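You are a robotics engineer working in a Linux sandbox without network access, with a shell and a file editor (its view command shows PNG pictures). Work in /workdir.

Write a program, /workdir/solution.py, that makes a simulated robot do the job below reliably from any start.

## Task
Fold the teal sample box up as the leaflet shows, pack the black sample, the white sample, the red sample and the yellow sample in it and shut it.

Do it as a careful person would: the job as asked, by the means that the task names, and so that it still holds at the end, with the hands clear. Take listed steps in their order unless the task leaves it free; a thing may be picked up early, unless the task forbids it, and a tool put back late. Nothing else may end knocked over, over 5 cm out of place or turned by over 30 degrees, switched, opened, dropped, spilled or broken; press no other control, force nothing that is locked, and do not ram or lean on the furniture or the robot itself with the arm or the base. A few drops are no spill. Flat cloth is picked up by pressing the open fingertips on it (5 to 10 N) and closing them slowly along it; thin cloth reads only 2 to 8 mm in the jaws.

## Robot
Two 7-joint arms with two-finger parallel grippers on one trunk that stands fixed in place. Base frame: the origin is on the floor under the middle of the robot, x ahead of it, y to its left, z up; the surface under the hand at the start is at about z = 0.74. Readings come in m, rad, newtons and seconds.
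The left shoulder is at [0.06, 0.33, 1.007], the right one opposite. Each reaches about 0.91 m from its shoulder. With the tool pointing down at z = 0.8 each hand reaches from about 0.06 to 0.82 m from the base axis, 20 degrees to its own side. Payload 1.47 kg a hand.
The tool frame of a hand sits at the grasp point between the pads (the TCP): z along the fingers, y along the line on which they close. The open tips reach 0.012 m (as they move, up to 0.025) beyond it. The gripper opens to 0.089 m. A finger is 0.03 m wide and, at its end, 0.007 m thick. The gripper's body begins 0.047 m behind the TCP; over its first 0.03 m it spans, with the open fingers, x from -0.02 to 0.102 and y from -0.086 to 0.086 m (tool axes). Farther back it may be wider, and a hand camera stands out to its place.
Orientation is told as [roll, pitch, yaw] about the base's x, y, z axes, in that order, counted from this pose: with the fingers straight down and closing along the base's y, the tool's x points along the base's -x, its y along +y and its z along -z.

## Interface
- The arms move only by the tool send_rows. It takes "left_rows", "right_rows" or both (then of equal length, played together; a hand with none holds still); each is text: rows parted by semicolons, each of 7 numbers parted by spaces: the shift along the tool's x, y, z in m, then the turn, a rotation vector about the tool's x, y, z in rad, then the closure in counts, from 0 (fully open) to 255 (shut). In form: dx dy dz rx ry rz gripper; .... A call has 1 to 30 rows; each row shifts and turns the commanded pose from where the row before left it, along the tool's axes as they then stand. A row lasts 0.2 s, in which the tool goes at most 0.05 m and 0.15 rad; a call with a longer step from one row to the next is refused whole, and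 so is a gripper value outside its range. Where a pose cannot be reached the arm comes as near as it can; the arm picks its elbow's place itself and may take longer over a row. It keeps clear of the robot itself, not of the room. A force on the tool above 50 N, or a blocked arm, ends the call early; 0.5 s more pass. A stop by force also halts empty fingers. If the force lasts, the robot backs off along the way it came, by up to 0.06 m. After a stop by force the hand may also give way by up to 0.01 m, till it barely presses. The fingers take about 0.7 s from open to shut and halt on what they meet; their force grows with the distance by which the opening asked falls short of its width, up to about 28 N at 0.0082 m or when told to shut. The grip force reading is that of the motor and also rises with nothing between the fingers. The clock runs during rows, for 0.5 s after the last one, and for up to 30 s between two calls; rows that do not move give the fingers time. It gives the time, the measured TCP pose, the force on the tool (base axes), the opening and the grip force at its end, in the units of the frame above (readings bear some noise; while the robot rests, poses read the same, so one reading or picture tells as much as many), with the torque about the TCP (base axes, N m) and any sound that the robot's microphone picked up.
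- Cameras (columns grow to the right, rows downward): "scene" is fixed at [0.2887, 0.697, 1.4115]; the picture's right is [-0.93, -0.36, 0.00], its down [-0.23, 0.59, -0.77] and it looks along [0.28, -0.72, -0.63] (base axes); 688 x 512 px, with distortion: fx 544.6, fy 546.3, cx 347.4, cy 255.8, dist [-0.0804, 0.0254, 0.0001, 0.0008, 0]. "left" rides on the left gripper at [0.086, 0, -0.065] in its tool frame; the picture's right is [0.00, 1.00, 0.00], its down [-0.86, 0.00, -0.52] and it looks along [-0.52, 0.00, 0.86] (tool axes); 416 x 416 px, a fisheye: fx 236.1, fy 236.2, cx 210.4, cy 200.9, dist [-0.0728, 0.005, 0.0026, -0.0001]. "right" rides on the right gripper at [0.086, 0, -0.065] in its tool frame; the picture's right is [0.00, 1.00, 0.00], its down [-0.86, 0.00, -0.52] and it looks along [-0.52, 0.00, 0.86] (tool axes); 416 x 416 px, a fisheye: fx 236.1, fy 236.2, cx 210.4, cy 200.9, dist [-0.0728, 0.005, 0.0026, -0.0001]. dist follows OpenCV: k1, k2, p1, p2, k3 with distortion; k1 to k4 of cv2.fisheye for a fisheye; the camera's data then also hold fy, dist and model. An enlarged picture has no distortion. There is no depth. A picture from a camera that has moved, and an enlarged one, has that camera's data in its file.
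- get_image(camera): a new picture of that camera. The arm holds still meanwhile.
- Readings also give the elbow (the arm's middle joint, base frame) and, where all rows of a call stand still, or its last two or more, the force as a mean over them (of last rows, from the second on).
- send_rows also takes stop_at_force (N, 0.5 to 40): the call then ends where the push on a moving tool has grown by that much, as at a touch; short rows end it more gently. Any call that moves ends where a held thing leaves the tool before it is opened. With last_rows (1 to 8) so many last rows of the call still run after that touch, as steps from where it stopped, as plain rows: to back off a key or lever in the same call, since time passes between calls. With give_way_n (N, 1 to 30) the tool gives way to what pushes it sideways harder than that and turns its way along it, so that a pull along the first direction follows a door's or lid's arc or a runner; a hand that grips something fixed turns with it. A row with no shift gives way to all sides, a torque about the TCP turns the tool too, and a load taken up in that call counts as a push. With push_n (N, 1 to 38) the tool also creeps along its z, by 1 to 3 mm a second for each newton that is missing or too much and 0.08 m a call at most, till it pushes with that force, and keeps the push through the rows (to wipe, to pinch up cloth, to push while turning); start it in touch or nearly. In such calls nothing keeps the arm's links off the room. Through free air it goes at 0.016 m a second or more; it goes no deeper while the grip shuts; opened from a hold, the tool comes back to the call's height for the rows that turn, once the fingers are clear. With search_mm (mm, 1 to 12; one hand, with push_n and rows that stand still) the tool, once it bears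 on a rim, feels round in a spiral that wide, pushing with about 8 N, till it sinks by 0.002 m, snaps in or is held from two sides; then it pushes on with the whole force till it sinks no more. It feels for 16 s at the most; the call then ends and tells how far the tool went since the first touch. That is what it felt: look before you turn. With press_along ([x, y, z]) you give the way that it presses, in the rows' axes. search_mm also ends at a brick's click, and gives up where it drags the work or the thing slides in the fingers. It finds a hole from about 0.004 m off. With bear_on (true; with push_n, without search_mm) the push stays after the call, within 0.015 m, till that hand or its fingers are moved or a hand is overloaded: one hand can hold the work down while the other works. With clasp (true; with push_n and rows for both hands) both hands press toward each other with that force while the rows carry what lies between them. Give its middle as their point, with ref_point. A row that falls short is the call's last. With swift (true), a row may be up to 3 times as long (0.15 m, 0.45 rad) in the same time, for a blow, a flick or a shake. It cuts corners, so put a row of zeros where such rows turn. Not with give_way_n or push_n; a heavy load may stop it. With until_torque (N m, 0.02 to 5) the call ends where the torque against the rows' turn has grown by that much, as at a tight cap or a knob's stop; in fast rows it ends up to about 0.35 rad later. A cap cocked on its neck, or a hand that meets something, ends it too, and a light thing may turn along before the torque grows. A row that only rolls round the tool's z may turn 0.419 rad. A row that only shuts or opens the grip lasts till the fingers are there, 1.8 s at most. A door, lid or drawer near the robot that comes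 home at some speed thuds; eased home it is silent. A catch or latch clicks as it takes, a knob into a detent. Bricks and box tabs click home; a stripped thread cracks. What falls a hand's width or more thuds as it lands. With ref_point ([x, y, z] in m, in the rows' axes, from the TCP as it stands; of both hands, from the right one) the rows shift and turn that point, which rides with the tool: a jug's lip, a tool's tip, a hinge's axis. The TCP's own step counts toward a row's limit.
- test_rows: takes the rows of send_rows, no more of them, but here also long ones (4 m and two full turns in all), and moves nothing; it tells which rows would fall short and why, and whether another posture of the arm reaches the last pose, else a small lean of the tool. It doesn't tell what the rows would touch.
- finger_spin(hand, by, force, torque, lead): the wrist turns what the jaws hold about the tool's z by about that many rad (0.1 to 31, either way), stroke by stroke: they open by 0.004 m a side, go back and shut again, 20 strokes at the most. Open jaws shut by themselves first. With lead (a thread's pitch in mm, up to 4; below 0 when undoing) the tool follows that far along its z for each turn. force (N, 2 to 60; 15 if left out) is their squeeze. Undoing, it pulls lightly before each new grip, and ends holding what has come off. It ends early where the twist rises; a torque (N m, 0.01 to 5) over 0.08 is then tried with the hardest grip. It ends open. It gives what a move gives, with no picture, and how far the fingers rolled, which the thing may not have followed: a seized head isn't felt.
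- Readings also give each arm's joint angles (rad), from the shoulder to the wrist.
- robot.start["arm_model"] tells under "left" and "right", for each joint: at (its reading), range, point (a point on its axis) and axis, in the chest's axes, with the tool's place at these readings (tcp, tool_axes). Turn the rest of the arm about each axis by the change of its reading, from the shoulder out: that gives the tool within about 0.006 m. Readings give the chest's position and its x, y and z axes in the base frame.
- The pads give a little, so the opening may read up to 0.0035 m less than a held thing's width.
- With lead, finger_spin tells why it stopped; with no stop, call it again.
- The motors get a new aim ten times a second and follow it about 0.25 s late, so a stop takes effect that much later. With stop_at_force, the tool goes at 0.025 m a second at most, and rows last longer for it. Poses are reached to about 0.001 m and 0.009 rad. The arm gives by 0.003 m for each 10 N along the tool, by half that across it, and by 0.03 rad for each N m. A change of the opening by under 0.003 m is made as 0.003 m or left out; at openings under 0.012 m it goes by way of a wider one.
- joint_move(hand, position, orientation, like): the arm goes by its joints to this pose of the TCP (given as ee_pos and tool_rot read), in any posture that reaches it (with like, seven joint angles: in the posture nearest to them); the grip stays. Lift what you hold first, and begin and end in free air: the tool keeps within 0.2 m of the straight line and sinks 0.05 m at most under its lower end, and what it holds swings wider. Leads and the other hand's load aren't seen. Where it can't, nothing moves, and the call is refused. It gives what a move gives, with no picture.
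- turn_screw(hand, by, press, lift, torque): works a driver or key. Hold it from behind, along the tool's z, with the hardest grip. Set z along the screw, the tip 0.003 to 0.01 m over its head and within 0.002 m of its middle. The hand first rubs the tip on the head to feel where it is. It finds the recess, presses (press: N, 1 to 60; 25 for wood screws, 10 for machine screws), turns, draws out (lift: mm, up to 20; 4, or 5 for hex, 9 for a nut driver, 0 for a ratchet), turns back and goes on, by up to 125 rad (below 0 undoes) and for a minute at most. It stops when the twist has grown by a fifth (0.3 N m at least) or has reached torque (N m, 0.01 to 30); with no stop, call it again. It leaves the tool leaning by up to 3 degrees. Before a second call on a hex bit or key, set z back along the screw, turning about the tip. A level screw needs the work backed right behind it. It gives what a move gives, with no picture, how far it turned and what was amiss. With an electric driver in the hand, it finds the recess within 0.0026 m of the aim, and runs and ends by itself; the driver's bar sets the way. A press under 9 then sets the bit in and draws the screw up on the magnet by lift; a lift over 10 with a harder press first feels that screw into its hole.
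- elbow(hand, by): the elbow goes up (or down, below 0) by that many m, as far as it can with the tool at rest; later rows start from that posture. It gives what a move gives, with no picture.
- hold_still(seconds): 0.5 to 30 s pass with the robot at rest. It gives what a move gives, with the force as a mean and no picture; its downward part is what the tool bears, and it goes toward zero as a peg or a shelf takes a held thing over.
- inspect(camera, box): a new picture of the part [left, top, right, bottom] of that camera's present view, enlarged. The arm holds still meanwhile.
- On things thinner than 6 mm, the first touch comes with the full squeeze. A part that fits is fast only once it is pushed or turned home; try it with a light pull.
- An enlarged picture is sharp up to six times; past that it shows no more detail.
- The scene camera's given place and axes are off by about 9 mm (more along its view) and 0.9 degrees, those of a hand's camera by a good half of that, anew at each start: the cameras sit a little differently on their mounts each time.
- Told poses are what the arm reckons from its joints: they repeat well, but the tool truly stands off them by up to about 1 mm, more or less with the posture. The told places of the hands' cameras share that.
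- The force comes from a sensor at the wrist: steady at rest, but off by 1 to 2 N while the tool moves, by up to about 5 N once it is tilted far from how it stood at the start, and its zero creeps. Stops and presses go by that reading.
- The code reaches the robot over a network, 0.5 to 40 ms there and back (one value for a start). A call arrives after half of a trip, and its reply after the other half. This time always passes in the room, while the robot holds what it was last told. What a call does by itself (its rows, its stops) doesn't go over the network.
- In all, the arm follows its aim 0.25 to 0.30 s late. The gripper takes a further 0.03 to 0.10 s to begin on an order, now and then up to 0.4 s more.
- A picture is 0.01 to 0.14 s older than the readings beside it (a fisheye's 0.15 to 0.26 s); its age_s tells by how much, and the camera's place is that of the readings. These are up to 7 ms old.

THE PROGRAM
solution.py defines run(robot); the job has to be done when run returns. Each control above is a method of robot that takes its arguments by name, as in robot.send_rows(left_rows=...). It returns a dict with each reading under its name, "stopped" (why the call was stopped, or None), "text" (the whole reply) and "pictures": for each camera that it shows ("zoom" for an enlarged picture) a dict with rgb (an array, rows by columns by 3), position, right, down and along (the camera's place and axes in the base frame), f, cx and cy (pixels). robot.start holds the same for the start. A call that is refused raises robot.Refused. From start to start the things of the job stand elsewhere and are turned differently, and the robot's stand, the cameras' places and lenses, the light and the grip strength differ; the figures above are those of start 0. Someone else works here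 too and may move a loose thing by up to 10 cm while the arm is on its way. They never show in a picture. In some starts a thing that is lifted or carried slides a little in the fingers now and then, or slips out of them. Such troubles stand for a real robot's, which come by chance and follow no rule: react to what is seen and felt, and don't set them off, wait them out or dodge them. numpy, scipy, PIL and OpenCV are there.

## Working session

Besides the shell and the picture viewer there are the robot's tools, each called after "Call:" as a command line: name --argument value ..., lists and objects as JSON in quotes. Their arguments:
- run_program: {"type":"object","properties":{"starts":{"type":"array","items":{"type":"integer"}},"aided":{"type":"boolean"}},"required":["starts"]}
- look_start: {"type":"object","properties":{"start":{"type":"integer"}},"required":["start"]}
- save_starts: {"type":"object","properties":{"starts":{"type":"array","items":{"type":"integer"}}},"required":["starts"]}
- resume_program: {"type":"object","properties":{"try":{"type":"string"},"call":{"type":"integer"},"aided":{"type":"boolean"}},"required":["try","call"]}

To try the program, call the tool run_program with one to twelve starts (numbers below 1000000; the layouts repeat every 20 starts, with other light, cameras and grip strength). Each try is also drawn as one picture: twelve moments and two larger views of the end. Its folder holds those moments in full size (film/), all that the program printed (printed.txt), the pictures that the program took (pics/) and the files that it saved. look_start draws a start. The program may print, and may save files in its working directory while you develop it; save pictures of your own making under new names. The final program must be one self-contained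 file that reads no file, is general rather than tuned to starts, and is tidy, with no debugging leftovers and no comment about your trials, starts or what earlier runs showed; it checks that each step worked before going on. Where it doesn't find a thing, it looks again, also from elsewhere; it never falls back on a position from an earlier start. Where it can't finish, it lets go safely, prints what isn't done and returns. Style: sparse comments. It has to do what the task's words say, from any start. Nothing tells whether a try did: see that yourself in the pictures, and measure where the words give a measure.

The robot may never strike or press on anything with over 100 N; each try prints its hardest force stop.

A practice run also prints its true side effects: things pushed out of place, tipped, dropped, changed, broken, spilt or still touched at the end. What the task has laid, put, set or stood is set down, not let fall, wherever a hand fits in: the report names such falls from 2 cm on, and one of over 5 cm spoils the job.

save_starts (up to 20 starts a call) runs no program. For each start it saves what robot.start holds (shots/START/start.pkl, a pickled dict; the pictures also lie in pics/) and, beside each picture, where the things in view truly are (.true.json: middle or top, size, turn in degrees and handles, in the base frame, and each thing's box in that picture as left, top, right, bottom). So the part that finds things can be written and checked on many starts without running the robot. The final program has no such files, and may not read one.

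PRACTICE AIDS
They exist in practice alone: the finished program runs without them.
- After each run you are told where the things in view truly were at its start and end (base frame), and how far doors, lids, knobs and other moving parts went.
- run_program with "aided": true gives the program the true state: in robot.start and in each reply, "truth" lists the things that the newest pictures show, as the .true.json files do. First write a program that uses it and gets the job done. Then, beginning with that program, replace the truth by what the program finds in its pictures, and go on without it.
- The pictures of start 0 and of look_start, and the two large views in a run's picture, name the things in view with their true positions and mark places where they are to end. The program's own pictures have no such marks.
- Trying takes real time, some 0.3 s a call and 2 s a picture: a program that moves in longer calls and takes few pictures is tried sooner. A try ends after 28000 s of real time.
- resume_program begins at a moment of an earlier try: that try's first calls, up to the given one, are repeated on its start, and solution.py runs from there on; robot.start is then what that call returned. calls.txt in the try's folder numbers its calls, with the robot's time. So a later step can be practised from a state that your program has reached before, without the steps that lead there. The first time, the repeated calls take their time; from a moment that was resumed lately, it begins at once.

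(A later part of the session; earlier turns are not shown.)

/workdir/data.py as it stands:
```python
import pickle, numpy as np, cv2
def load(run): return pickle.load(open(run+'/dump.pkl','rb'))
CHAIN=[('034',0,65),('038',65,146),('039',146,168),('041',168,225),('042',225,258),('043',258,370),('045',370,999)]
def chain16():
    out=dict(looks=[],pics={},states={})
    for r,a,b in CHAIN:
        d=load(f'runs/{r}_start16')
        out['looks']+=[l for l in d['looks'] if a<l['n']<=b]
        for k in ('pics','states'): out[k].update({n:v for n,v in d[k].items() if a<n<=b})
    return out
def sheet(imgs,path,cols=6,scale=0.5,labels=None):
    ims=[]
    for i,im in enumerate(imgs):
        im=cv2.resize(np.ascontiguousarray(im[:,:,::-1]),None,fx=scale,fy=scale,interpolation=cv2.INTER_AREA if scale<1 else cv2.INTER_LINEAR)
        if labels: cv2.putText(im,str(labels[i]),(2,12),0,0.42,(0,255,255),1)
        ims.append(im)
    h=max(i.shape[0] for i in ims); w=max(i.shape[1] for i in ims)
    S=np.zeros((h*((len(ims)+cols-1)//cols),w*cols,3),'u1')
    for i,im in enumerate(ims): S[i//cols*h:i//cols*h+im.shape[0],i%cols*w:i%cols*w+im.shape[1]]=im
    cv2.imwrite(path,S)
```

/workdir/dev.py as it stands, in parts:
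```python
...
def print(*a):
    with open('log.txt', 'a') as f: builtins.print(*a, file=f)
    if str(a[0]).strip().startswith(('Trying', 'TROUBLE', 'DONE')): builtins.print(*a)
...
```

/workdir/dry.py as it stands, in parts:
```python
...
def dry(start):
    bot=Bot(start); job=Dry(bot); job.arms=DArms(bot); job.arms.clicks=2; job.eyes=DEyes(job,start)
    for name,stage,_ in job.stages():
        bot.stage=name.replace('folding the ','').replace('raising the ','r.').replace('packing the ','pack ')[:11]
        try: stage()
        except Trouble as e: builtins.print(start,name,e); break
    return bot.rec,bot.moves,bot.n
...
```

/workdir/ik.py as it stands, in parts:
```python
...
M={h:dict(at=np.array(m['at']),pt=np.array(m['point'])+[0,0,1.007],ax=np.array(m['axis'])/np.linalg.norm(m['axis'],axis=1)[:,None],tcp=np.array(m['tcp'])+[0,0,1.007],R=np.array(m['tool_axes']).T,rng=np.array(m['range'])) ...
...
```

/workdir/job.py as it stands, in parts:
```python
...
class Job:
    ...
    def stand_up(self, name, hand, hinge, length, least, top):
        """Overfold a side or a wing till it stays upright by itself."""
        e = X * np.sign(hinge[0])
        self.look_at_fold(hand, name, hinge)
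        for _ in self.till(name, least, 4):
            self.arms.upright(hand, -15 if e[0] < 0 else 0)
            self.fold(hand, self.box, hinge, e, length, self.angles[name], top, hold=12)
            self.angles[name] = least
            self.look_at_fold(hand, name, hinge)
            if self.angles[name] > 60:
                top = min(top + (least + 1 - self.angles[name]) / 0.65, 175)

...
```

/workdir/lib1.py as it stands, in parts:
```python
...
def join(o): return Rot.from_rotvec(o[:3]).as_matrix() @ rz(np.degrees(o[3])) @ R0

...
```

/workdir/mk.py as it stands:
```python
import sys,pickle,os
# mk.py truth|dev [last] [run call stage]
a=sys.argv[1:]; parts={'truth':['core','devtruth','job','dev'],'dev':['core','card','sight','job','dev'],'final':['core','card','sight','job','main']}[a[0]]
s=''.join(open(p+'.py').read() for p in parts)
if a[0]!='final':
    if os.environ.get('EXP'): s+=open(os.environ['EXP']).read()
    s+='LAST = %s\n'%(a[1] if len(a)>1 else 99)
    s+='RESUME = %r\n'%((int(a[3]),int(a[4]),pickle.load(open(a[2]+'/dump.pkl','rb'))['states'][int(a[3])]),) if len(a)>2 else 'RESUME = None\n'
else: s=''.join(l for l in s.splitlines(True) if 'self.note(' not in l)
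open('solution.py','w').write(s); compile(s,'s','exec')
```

```bash
cd /workdir; cat > t26.py <<'E'
from dry import *
print(np.round(np.degrees(M['left']['rng'])).astype(int).tolist())
def one(s):
    rec,moves,n=dry(s); rec=[r for r in rec if r[6]>3]; f=lambda r:'%s %s'%(r[1][0],r[0])
    o=[]
    for k,fn in ((4,max),(4,min),(5,min),(6,max),(6,min),(3,max),(0,max),(0,min)):
        r=fn(rec,key=lambda r:r[3][k]); o.append('j%d %d %s'%(k+1,r[3][k],f(r)))
    return '%d '%s+' | '.join(o)+' big:%s'%[(m[0],m[1][0],m[4]) for m in moves if m[4]>8]
from multiprocessing import Pool
with Pool(2) as P:
    for o in P.imap(one,[0,2,3,6,7,8,9,11,12,13,17,19]): print(o)
E
python3 t26.py
```

```text
[[-175, 175], [-116, 118], [-175, 175], [-3, 181], [-175, 175], [-95, 178], [-175, 175]]
0 j5 90 l r.lid | j5 -71 r sides | j6 0 l wings | j7 147 l back ears | j7 -171 l wings | j4 178 r front ears | j1 63 r wings | j1 -22 l shutting th big:[]
2 j5 91 l r.lid | j5 -72 r sides | j6 1 l wings | j7 147 l pack white  | j7 -171 l wings | j4 178 r front ears | j1 63 r wings | j1 -25 l pack white  big:[]
3 j5 83 l r.lid | j5 -86 l wings | j6 8 l wings | j7 145 l back ears | j7 -174 l wings | j4 172 r front ears | j1 59 r wings | j1 -138 r laying the  big:[('laying the ', 'r', 96)]
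6 j5 91 r r.lid | j5 -72 l sides | j6 1 r wings | j7 147 r back ears | j7 -171 r wings | j4 178 l front ears | j1 63 l wings | j1 -21 r wings big:[]
7 j5 84 l r.lid | j5 -84 l wings | j6 9 l wings | j7 142 r pack yellow | j7 -174 l wings | j4 172 r front ears | j1 59 r wings | j1 -35 l pack white  big:[]
8 j5 94 l r.lid | j5 -69 l wings | j6 0 r sides | j7 149 l back ears | j7 -175 r sides | j4 178 r front ears | j1 62 l r.lid | j1 -31 r sides big:[]
9 j5 83 r r.lid | j5 -85 r wings | j6 8 r wings | j7 145 r pack yellow | j7 -174 r wings | j4 172 l front ears | j1 59 l wings | j1 -24 r pack yellow big:[]
11 j5 98 l r.lid | j5 -71 l wings | j6 6 l sides | j7 154 l back ears | j7 -171 l r.back wall | j4 178 r front ears | j1 83 r laying the  | j1 -21 l pack white  big:[]
12 j5 101 l r.front wal | j5 -66 l wings | j6 3 r wings | j7 155 l sides | j7 -167 l r.back wall | j4 178 r front ears | j1 73 l sides | j1 -26 l wings big:[]
13 j5 84 l r.lid | j5 -84 l wings | j6 9 l wings | j7 144 l back ears | j7 -174 l wings | j4 173 r front ears | j1 59 r wings | j1 -135 r laying the  big:[('laying the ', 'r', 97)]
17 j5 98 l r.lid | j5 -71 l wings | j6 6 l sides | j7 154 l back ears | j7 -171 l r.back wall | j4 178 r front ears | j1 67 r wings | j1 -23 l shutting th big:[]
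19 j5 90 l r.lid | j5 -71 r sides | j6 0 l wings | j7 147 l back ears | j7 -171 l wings | j4 178 r front ears | j1 63 r wings | j1 -27 l pack white  big:[]
```

```bash
cd /workdir; JOB=/tmp/job_v3.py CORE=/tmp/core_v3.py python3 t26.py | cut -c1-200; cat > t27.py <<'E'
from dry import *
rec,moves,n=dry(int(sys.argv[1]))
for r in rec:
    if r[3][5]<12 or abs(r[3][6])>166: print(r[6],r[1][0],r[0],np.round(r[4]).astype(int),np.round(r[3]).astype(int))
E
python3 t27.py 0 | awk 'NR%3==0' | head -60
```

```text
[[-175, 175], [-116, 118], [-175, 175], [-3, 181], [-175, 175], [-95, 178], [-175, 175]]
0 j5 90 l r.lid | j5 -44 l sides | j6 1 l wings | j7 172 l sides | j7 -171 l wings | j4 176 r front ears | j1 78 l r.back wall | j1 -75 l sides big:[('sides', 'l', 158), ('r.back wall', 'l', 12)]
2 j5 90 l r.lid | j5 -37 l sides | j6 1 l wings | j7 166 l sides | j7 -175 r sides | j4 177 r front ears | j1 108 l r.back wall | j1 -86 l sides big:[('sides', 'l', 132), ('r.back wall', 'l', 12)]
3 j5 81 l r.lid | j5 -36 l back ears | j6 -2 l wings | j7 160 l back ears | j7 -170 r sides | j4 171 r front ears | j1 53 l laying the  | j1 -138 r laying the  big:[('laying the ', 'r', 96), ('r.lid',
6 j5 91 r r.lid | j5 -39 r back ears | j6 1 r wings | j7 158 r sides | j7 -171 r wings | j4 174 l front ears | j1 166 l rolling the | j1 -95 l front ears big:[('front ears', 'l', 144), ('rolling the',
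7 j5 82 l r.lid | j5 -38 l pack white  | j6 -2 l wings | j7 157 l back ears | j7 -170 r sides | j4 171 r front ears | j1 61 r laying the  | j1 -59 l r.lid big:[('r.lid', 'l', 14), ('pack white ', 'l',
8 j5 96 l r.lid | j5 -38 r front ears | j6 -1 r sides | j7 165 l back ears | j7 -175 r sides | j4 175 r front ears | j1 46 l r.lid | j1 -68 l r.lid big:[('r.lid', 'l', 28)]
9 j5 81 r r.lid | j5 -35 r back ears | j6 -2 r wings | j7 159 r back ears | j7 -170 l sides | j4 171 l front ears | j1 54 l laying the  | j1 -61 r r.lid big:[('r.lid', 'r', 15)]
11 j5 85 l r.front wal | j5 -35 l sides | j6 -5 l r.lid | j7 172 l sides | j7 -168 l wings | j4 178 l r.lid | j1 102 l r.lid | j1 -35 r sides big:[]
12 j5 101 l r.front wal | j5 -29 l pack white  | j6 1 r sides | j7 170 r wings | j7 -175 r sides | j4 179 l r.back wall | j1 123 l r.lid | j1 -50 l pack white  big:[('sides', 'l', 64)]
13 j5 82 l r.lid | j5 -39 l pack white  | j6 -2 l wings | j7 158 l back ears | j7 -170 r sides | j4 171 r front ears | j1 70 l laying the  | j1 -135 r laying the  big:[('laying the ', 'r', 97), ('r.li
17 j5 84 r rolling the | j5 -41 l sides | j6 -5 l r.lid | j7 175 l sides | j7 -167 l wings | j4 178 l r.back wall | j1 103 l r.lid | j1 -71 l back ears big:[('back ears', 'l', 113), ('r.back wall', 'l
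19 j5 90 l r.lid | j5 -32 l pack white  | j6 1 l wings | j7 160 l sides | j7 -171 l wings | j4 176 r front ears | j1 78 l r.back wall | j1 -50 l pack white  big:[('laying the ', 'r', 13), ('back ears'
46 l sides [365 -33 757] [ 51  19  -1 139   5  10 135]
51 l sides [365 -33 757] [ 50  19   1 138   6  11 134]
69 r sides [210 -94 752] [  6  -9  55 169 -59  12 118]
70 r sides [232 -94 761] [  5 -10  52 168 -54  11 109]
70 r sides [239 -94 773] [ 14 -13  44 170 -42  12  99]
164 l r.back wall [322 206 737] [  22   11  -22  159   82   50 -166]
200 r wings [365  33 757] [ 61  19  -9 138  18  12 124]
205 r wings [365  33 757] [ 62  19 -10 138  17  11 125]
218 l wings [487 268 889] [  14   -1   -5  132    0   49 -171]
223 l wings [222 112 762] [ 10 -17  51 175 -36   8  96]
223 l wings [222 112 747] [-12 -16  72 173 -43   2 104]
224 l wings [234 113 747] [-19 -16  76 172 -45   1 102]
224 l wings [240 113 752] [-15 -15  70 172 -45   3 101]
224 l wings [244 113 761] [ -3 -15  57 172 -42   6  97]
224 l wings [251 113 771] [  7 -16  47 172 -37   8  91]
224 l wings [259 113 783] [ 16 -17  38 172 -32  11  85]
224 l wings [275 113 792] [ 17 -17  34 171 -31  12  81]
224 l wings [285 113 791] [ 13 -15  35 170 -34  11  81]
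224 l wings [295 113 787] [ 11 -12  34 168 -34  11  78]
227 l wings [296 113 787] [ 12 -12  33 168 -35  11  79]
227 l wings [279 113 792] [ 16 -16  33 170 -33  12  81]
237 l r.lid [317 214 737] [  22   11  -23  160   81   50 -167]
```

```bash
cd /workdir; sed -i 's/upright(hand, -15 if e\[0\] < 0 else 0)/upright(hand, -22 if e[0] < 0 else 0)/' job.py; python3 mk.py final; cp solution.py final_v4.py; for p in core job sight; do cp $p.py /tmp/${p}_v4.py; done
```

```text
(no output)
```

Call:
run_program --starts '[227,219,206,232]'

```text
start 227: the program ran to its end; ended at 1144 s after 566 calls; force stops 0; side effects: none; picture: runs/076_start227/film.png
truly, at the start (base frame, m): teal sample box middle [0.582, -0.102, 0.741], turned -1.0 degrees; black sample middle [0.731, 0.238, 0.761], turned -7.0 degrees; teal sample box inside top [0.582, -0.1, 0.743], turned -1.0 degrees; white sample middle [0.742, 0.334, 0.761], turned -7.0 degrees; red sample middle [0.716, -0.438, 0.761], turned 122.0 degrees; yellow sample middle [0.634, -0.489, 0.761], turned 122.0 degrees; teal sample box inner wall middle [0.581, -0.257, 0.741], turned to 0.0 degrees (shut 90.0, open 0.0); teal sample box wall top middle [0.581, -0.23, 0.741], turned to -0.0 degrees (shut 90.0, open 0.0); teal sample box front wall middle [0.581, -0.203, 0.741], turned to -0.0 degrees (shut 90.0, open 0.0); teal sample box left front ear middle [0.471, -0.203, 0.741], turned to -0.0 degrees (shut 90.0, open 0.0); parts board middle [0.675, -0.464, 0.746], turned 122.0 degrees; teal sample box right front ear middle [0.692, -0.206, 0.741], turned to -0.0 degrees (shut 90.0, open 0.0); teal sample box left side middle [0.472, -0.101, 0.741], turned to 0.0 degrees (shut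 90.0, open 0.0); teal sample box right side middle [0.693, -0.103, 0.741], turned to 0.0 degrees (shut 90.0, open 0.0); teal sample box left lid wing middle [0.484, 0.098, 0.741], turned to 0.0 degrees (shut 90.0, open 0.0); teal sample box left back ear middle [0.473, -0.001, 0.741], turned to 0.0 degrees (shut 90.0, open 0.0)
truly, at the end (base frame, m): teal sample box middle [0.517, -0.06, 0.741], turned 3.0 degrees; black sample middle [0.559, -0.027, 0.752], turned -178.0 degrees; teal sample box inside top [0.517, -0.059, 0.743], turned 3.0 degrees; white sample middle [0.479, -0.029, 0.752], turned -178.0 degrees; teal sample box wall top middle [0.521, -0.134, 0.79], turned to 87.2 degrees (shut 90.0, open 0.0); parts board middle [0.675, -0.464, 0.746], turned 122.0 degrees; teal sample box front wall middle [0.521, -0.137, 0.766], turned to 89.4 degrees (shut 90.0, open 0.0); teal sample box lid flap middle [0.521, -0.126, 0.771], turned to 88.5 degrees (shut 90.0, open 0.0); teal sample box inner wall middle [0.521, -0.13, 0.766], turned to 91.9 degrees (shut 90.0, open 0.0); teal sample box left lid wing middle [0.436, -0.061, 0.772], turned to 92.3 degrees (shut 90.0, open 0.0); parts board middle [0.737, 0.286, 0.746], turned -7.0 degrees; teal sample box left side middle [0.431, -0.065, 0.766], turned to 89.1 degrees (shut 90.0, open 0.0); teal sample box lid middle [0.517, -0.054, 0.79], turned to 91.2 degrees (shut 90.0, open 0.0); teal sample box right lid wing middle [0.597, -0.053, 0.772], turned to 96.4 degrees (shut 90.0, open 0.0)
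truly, parts that move: teal sample box inner wall turns from 90 (shut) to 0 (open) degrees: 0 at the start, 0 to 109.3 on the way, 91.9 at the end; teal sample box wall top turns from 90 (shut) to 0 (open) degrees: -0 at the start, -0 to 97.6 on the way, 87.2 at the end; teal sample box front wall turns from 90 (shut) to 0 (open) degrees: -0 at the start, -0 to 90.8 on the way, 89.4 at the end; teal sample box left front ear turns from 90 (shut) to 0 (open) degrees: -0 at the start, -27.9 to 155.6 on the way, 89.6 at the end; teal sample box right front ear turns from 90 (shut) to 0 (open) degrees: -0 at the start, -44.4 to 158.6 on the way, 89.6 at the end; teal sample box left side turns from 90 (shut) to 0 (open) degrees: 0 at the start, 0 to 146.7 on the way, 89.1 at the end; teal sample box right side turns from 90 (shut) to 0 (open) degrees: 0 at the start, 0 to 150.6 on the way, 89.8 at the end; teal sample box left lid wing turns from 90 (shut) to 0 (open) degrees: 0 at the start, 0 to 157.2 on the way, 92.3 at the end
The box is folded, packed and shut.

start 219: the program ran to its end; ended at 1261 s after 644 calls; force stops 0; side effects: none; picture: runs/076_start219/film.png
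truly, at the start (base frame, m): teal sample box middle [0.62, -0.028, 0.741], turned 10.0 degrees; black sample middle [0.687, 0.481, 0.761], turned 171.0 degrees; teal sample box inside top [0.62, -0.026, 0.743], turned 10.0 degrees; white sample middle [0.672, 0.387, 0.761], turned 171.0 degrees; red sample middle [0.548, -0.361, 0.761], turned -115.0 degrees; yellow sample middle [0.635, -0.402, 0.761], turned -115.0 degrees; teal sample box left lid wing middle [0.488, 0.152, 0.741], turned to 0.0 degrees (shut 90.0, open 0.0); teal sample box left back ear middle [0.494, 0.053, 0.741], turned to 0.0 degrees (shut 90.0, open 0.0); teal sample box lid middle [0.587, 0.166, 0.741], turned to 0.0 degrees (shut 90.0, open 0.0); teal sample box lid flap middle [0.572, 0.255, 0.741], turned to 0.0 degrees (shut 90.0, open 0.0); teal sample box left front ear middle [0.528, -0.147, 0.741], turned to -0.0 degrees (shut 90.0, open 0.0); teal sample box back wall middle [0.603, 0.072, 0.741], turned to -0.0 degrees (shut 90.0, open 0.0); teal sample box left side middle [0.511, -0.046, 0.741], turned to 0.0 degrees (shut 90.0, open 0.0); teal sample box right lid wing middle [0.686, 0.185, 0.741], turned to 0.0 degrees (shut 90.0, open 0.0); teal sample box wall top middle [0.641, -0.154, 0.741], turned to -0.0 degrees (shut 90.0, open 0.0); teal sample box inner wall middle [0.646, -0.181, 0.741], turned to 0.0 degrees (shut 90.0, open 0.0)
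truly, at the end (base frame, m): teal sample box middle [0.469, -0.058, 0.741], turned 0.0 degrees; black sample middle [0.506, -0.027, 0.752], turned -1.0 degrees; teal sample box inside top [0.469, -0.057, 0.743], turned 0.0 degrees; white sample middle [0.432, -0.026, 0.752], turned -1.0 degrees; parts board middle [0.591, -0.382, 0.746], turned -115.0 degrees; teal sample box wall top middle [0.469, -0.132, 0.79], turned to 83.2 degrees (shut 90.0, open 0.0); parts board middle [0.681, 0.434, 0.746], turned 171.0 degrees; teal sample box front wall middle [0.468, -0.135, 0.766], turned to 89.4 degrees (shut 90.0, open 0.0); teal sample box inner wall middle [0.469, -0.128, 0.767], turned to 95.9 degrees (shut 90.0, open 0.0); teal sample box lid flap middle [0.469, -0.124, 0.771], turned to 88.8 degrees (shut 90.0, open 0.0); teal sample box lid middle [0.469, -0.052, 0.79], turned to 91.0 degrees (shut 90.0, open 0.0); teal sample box left lid wing middle [0.388, -0.055, 0.772], turned to 94.1 degrees (shut 90.0, open 0.0); teal sample box left side middle [0.382, -0.057, 0.766], turned to 89.1 degrees (shut 90.0, open 0.0); teal sample box right lid wing middle [0.549, -0.056, 0.772], turned to 95.6 degrees (shut 90.0, open 0.0); teal sample box right side middle [0.556, -0.059, 0.766], turned to 89.5 degrees (shut 90.0, open 0.0)
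truly, parts that move: teal sample box left lid wing turns from 90 (shut) to 0 (open) degrees: 0 at the start, 0 to 157.5 on the way, 94.1 at the end; teal sample box left back ear turns from 90 (shut) to 0 (open) degrees: 0 at the start, -30.6 to 158.2 on the way, 89.5 at the end; teal sample box lid turns from 90 (shut) to 0 (open) degrees: 0 at the start, 0 to 91 on the way, 91 at the end; teal sample box lid flap turns from 90 (shut) to 0 (open) degrees: 0 at the start, 0 to 107.5 on the way, 88.8 at the end; teal sample box left front ear turns from 90 (shut) to 0 (open) degrees: -0 at the start, -30.6 to 155 on the way, 89.6 at the end; teal sample box back wall turns from 90 (shut) to 0 (open) degrees: -0 at the start, -0 to 90.5 on the way, 88.5 at the end; teal sample box left side turns from 90 (shut) to 0 (open) degrees: 0 at the start, 0 to 147.3 on the way, 89.1 at the end; teal sample box right lid wing turns from 90 (shut) to 0 (open) degrees: 0 at the start, 0 to 161.9 on the way, 95.6 at the end
Trying packing the white sample again: a sample slipped out of the fingers.
The box is folded, packed and shut.

start 206: the program ran to its end; ended at 1196 s after 612 calls; force stops 0; side effects: none; picture: runs/076_start206/film.png
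truly, at the start (base frame, m): teal sample box middle [0.518, -0.021, 0.741], turned -137.0 degrees; black sample middle [0.706, 0.353, 0.761], turned 46.0 degrees; teal sample box inside top [0.519, -0.022, 0.743], turned -137.0 degrees; white sample middle [0.637, 0.419, 0.761], turned 46.0 degrees; red sample middle [0.546, -0.397, 0.761], turned -140.0 degrees; yellow sample middle [0.608, -0.47, 0.761], turned -140.0 degrees; teal sample box right side middle [0.437, -0.097, 0.741], turned to 0.0 degrees (shut 90.0, open 0.0); teal sample box right back ear middle [0.506, -0.17, 0.741], turned to 0.0 degrees (shut 90.0, open 0.0); teal sample box inner wall middle [0.411, 0.092, 0.741], turned to 0.0 degrees (shut 90.0, open 0.0); teal sample box wall top middle [0.43, 0.072, 0.741], turned to -0.0 degrees (shut 90.0, open 0.0); teal sample box left front ear middle [0.528, 0.129, 0.741], turned to -0.0 degrees (shut 90.0, open 0.0); teal sample box front wall middle [0.448, 0.052, 0.741], turned to -0.0 degrees (shut 90.0, open 0.0); teal sample box right front ear middle [0.367, -0.022, 0.741], turned to -0.0 degrees (shut 90.0, open 0.0); teal sample box right lid wing middle [0.581, -0.235, 0.741], turned to 0.0 degrees (shut 90.0, open 0.0); teal sample box back wall middle [0.587, -0.094, 0.741], turned to -0.0 degrees (shut 90.0, open 0.0); teal sample box left side middle [0.598, 0.055, 0.741], turned to 0.0 degrees (shut 90.0, open 0.0)
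truly, at the end (base frame, m): parts board middle [0.577, -0.434, 0.746], turned -140.0 degrees; teal sample box wall top middle [0.464, 0.132, 0.79], turned to 86.1 degrees (shut 90.0, open 0.0); parts board middle [0.672, 0.386, 0.746], turned 46.0 degrees; teal sample box front wall middle [0.464, 0.135, 0.766], turned to 89.4 degrees (shut 90.0, open 0.0); teal sample box inner wall middle [0.464, 0.128, 0.766], turned to 93.1 degrees (shut 90.0, open 0.0); teal sample box lid flap middle [0.464, 0.124, 0.771], turned to 88.7 degrees (shut 90.0, open 0.0); teal sample box lid middle [0.465, 0.052, 0.79], turned to 91.1 degrees (shut 90.0, open 0.0); teal sample box right side middle [0.378, 0.057, 0.766], turned to 89.1 degrees (shut 90.0, open 0.0); teal sample box left side middle [0.552, 0.059, 0.766], turned to 89.7 degrees (shut 90.0, open 0.0)
truly, parts that move: teal sample box right side turns from 90 (shut) to 0 (open) degrees: 0 at the start, 0 to 148 on the way, 89.1 at the end; teal sample box right back ear turns from 90 (shut) to 0 (open) degrees: 0 at the start, -34.1 to 157 on the way, 89.5 at the end; teal sample box inner wall turns from 90 (shut) to 0 (open) degrees: 0 at the start, 0 to 109.5 on the way, 93.1 at the end; teal sample box wall top turns from 90 (shut) to 0 (open) degrees: -0 at the start, -0 to 97.6 on the way, 86.1 at the end; teal sample box left front ear turns from 90 (shut) to 0 (open) degrees: -0 at the start, -48.3 to 155.5 on the way, 89.6 at the end; teal sample box front wall turns from 90 (shut) to 0 (open) degrees: -0 at the start, -0 to 90.7 on the way, 89.4 at the end; teal sample box right front ear turns from 90 (shut) to 0 (open) degrees: -0 at the start, -34.2 to 155.1 on the way, 89.6 at the end; teal sample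 box right lid wing turns from 90 (shut) to 0 (open) degrees: 0 at the start, 0 to 157.3 on the way, 94 at the end
The box is folded, packed and shut.

start 232: the program ran to its end; ended at 1434 s after 771 calls; force stops 0; side effects: none; picture: runs/076_start232/film.png
truly, at the start (base frame, m): teal sample box middle [0.43, -0.089, 0.741], turned 3.0 degrees; black sample middle [0.583, 0.238, 0.761], turned -8.0 degrees; teal sample box inside top [0.43, -0.088, 0.743], turned 3.0 degrees; white sample middle [0.596, 0.333, 0.761], turned -8.0 degrees; red sample middle [0.492, -0.441, 0.761], turned 83.0 degrees; yellow sample middle [0.397, -0.429, 0.761], turned 83.0 degrees; teal sample box lid middle [0.418, 0.107, 0.741], turned to 0.0 degrees (shut 90.0, open 0.0); teal sample box wall top middle [0.438, -0.217, 0.741], turned to -0.0 degrees (shut 90.0, open 0.0); teal sample box front wall middle [0.436, -0.19, 0.741], turned to -0.0 degrees (shut 90.0, open 0.0); teal sample box left lid wing middle [0.318, 0.104, 0.741], turned to 0.0 degrees (shut 90.0, open 0.0); teal sample box inner wall middle [0.44, -0.244, 0.741], turned to 0.0 degrees (shut 90.0, open 0.0); teal sample box left front ear middle [0.326, -0.198, 0.741], turned to -0.0 degrees (shut 90.0, open 0.0); teal sample box lid flap middle [0.413, 0.197, 0.741], turned to 0.0 degrees (shut 90.0, open 0.0); teal sample box back wall middle [0.424, 0.011, 0.741], turned to -0.0 degrees (shut 90.0, open 0.0); teal sample box left back ear middle [0.314, 0.004, 0.741], turned to 0.0 degrees (shut 90.0, open 0.0); teal sample box right lid wing middle [0.518, 0.116, 0.741], turned to 0.0 degrees (shut 90.0, open 0.0)
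truly, at the end (base frame, m): teal sample box middle [0.366, -0.064, 0.741], turned -1.0 degrees; black sample middle [0.408, -0.031, 0.752], turned 179.0 degrees; teal sample box inside top [0.366, -0.063, 0.743], turned -1.0 degrees; white sample middle [0.328, -0.03, 0.752], turned 179.0 degrees; parts board middle [0.445, -0.436, 0.746], turned 83.0 degrees; parts board middle [0.589, 0.286, 0.746], turned -8.0 degrees; teal sample box wall top middle [0.364, -0.138, 0.79], turned to 88.2 degrees (shut 90.0, open 0.0); teal sample box front wall middle [0.364, -0.141, 0.766], turned to 89.4 degrees (shut 90.0, open 0.0); teal sample box lid flap middle [0.364, -0.13, 0.77], turned to 88.9 degrees (shut 90.0, open 0.0); teal sample box inner wall middle [0.364, -0.134, 0.766], turned to 91.0 degrees (shut 90.0, open 0.0); teal sample box right lid wing middle [0.446, -0.063, 0.772], turned to 95.8 degrees (shut 90.0, open 0.0); teal sample box lid middle [0.366, -0.059, 0.79], turned to 91.0 degrees (shut 90.0, open 0.0); teal sample box right side middle [0.452, -0.066, 0.766], turned to 89.9 degrees (shut 90.0, open 0.0); teal sample box left lid wing middle [0.285, -0.06, 0.771], turned to 93.5 degrees (shut 90.0, open 0.0); teal sample box left side middle [0.279, -0.063, 0.766], turned to 89.1 degrees (shut 90.0, open 0.0)
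truly, parts that move: teal sample box lid turns from 90 (shut) to 0 (open) degrees: 0 at the start, 0 to 91 on the way, 91 at the end; teal sample box wall top turns from 90 (shut) to 0 (open) degrees: -0 at the start, -0 to 98.1 on the way, 88.2 at the end; teal sample box front wall turns from 90 (shut) to 0 (open) degrees: -0 at the start, -0 to 90.7 on the way, 89.4 at the end; teal sample box left lid wing turns from 90 (shut) to 0 (open) degrees: 0 at the start, 0 to 156.4 on the way, 93.5 at the end; teal sample box inner wall turns from 90 (shut) to 0 (open) degrees: 0 at the start, 0 to 104.9 on the way, 91 at the end; teal sample box left front ear turns from 90 (shut) to 0 (open) degrees: -0 at the start, -32.9 to 155.9 on the way, 89.6 at the end; teal sample box lid flap turns from 90 (shut) to 0 (open) degrees: 0 at the start, 0 to 110.2 on the way, 88.9 at the end; teal sample box back wall turns from 90 (shut) to 0 (open) degrees: -0 at the start, -0 to 90.5 on the way, 88.8 at the end
The box is folded, packed and shut.
```

```bash
cd /workdir; cmp solution.py final_v4.py && echo "solution = v4"; cat ends.py; python3 ends.py 076_start227 076_start219 076_start206 076_start232; for s in 227 219 206 232; do echo $s; cat runs/076_start$s/printed.txt; done
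```

```text
solution = v4
import sys,glob,cv2
from data import sheet
ims=[];lab=[]
for k in (-2,-1):
    for r in sys.argv[1:]:
        f=sorted((x for x in glob.glob(f'runs/{r}/pics/*.png') if 'scene' not in x),key=lambda x:int(x.split('/')[-1].split('_')[0]))
        ims.append(cv2.imread(f[k])[20:340,48:368,::-1]); lab.append(r[9:]+':'+f[k].split('/')[-1][:-4])
sheet(ims,'v/a.png',len(sys.argv)-1,0.75,lab)
227
The box is folded, packed and shut.
219
Trying packing the white sample again: a sample slipped out of the fingers.
The box is folded, packed and shut.
206
The box is folded, packed and shut.
232
The box is folded, packed and shut.
```

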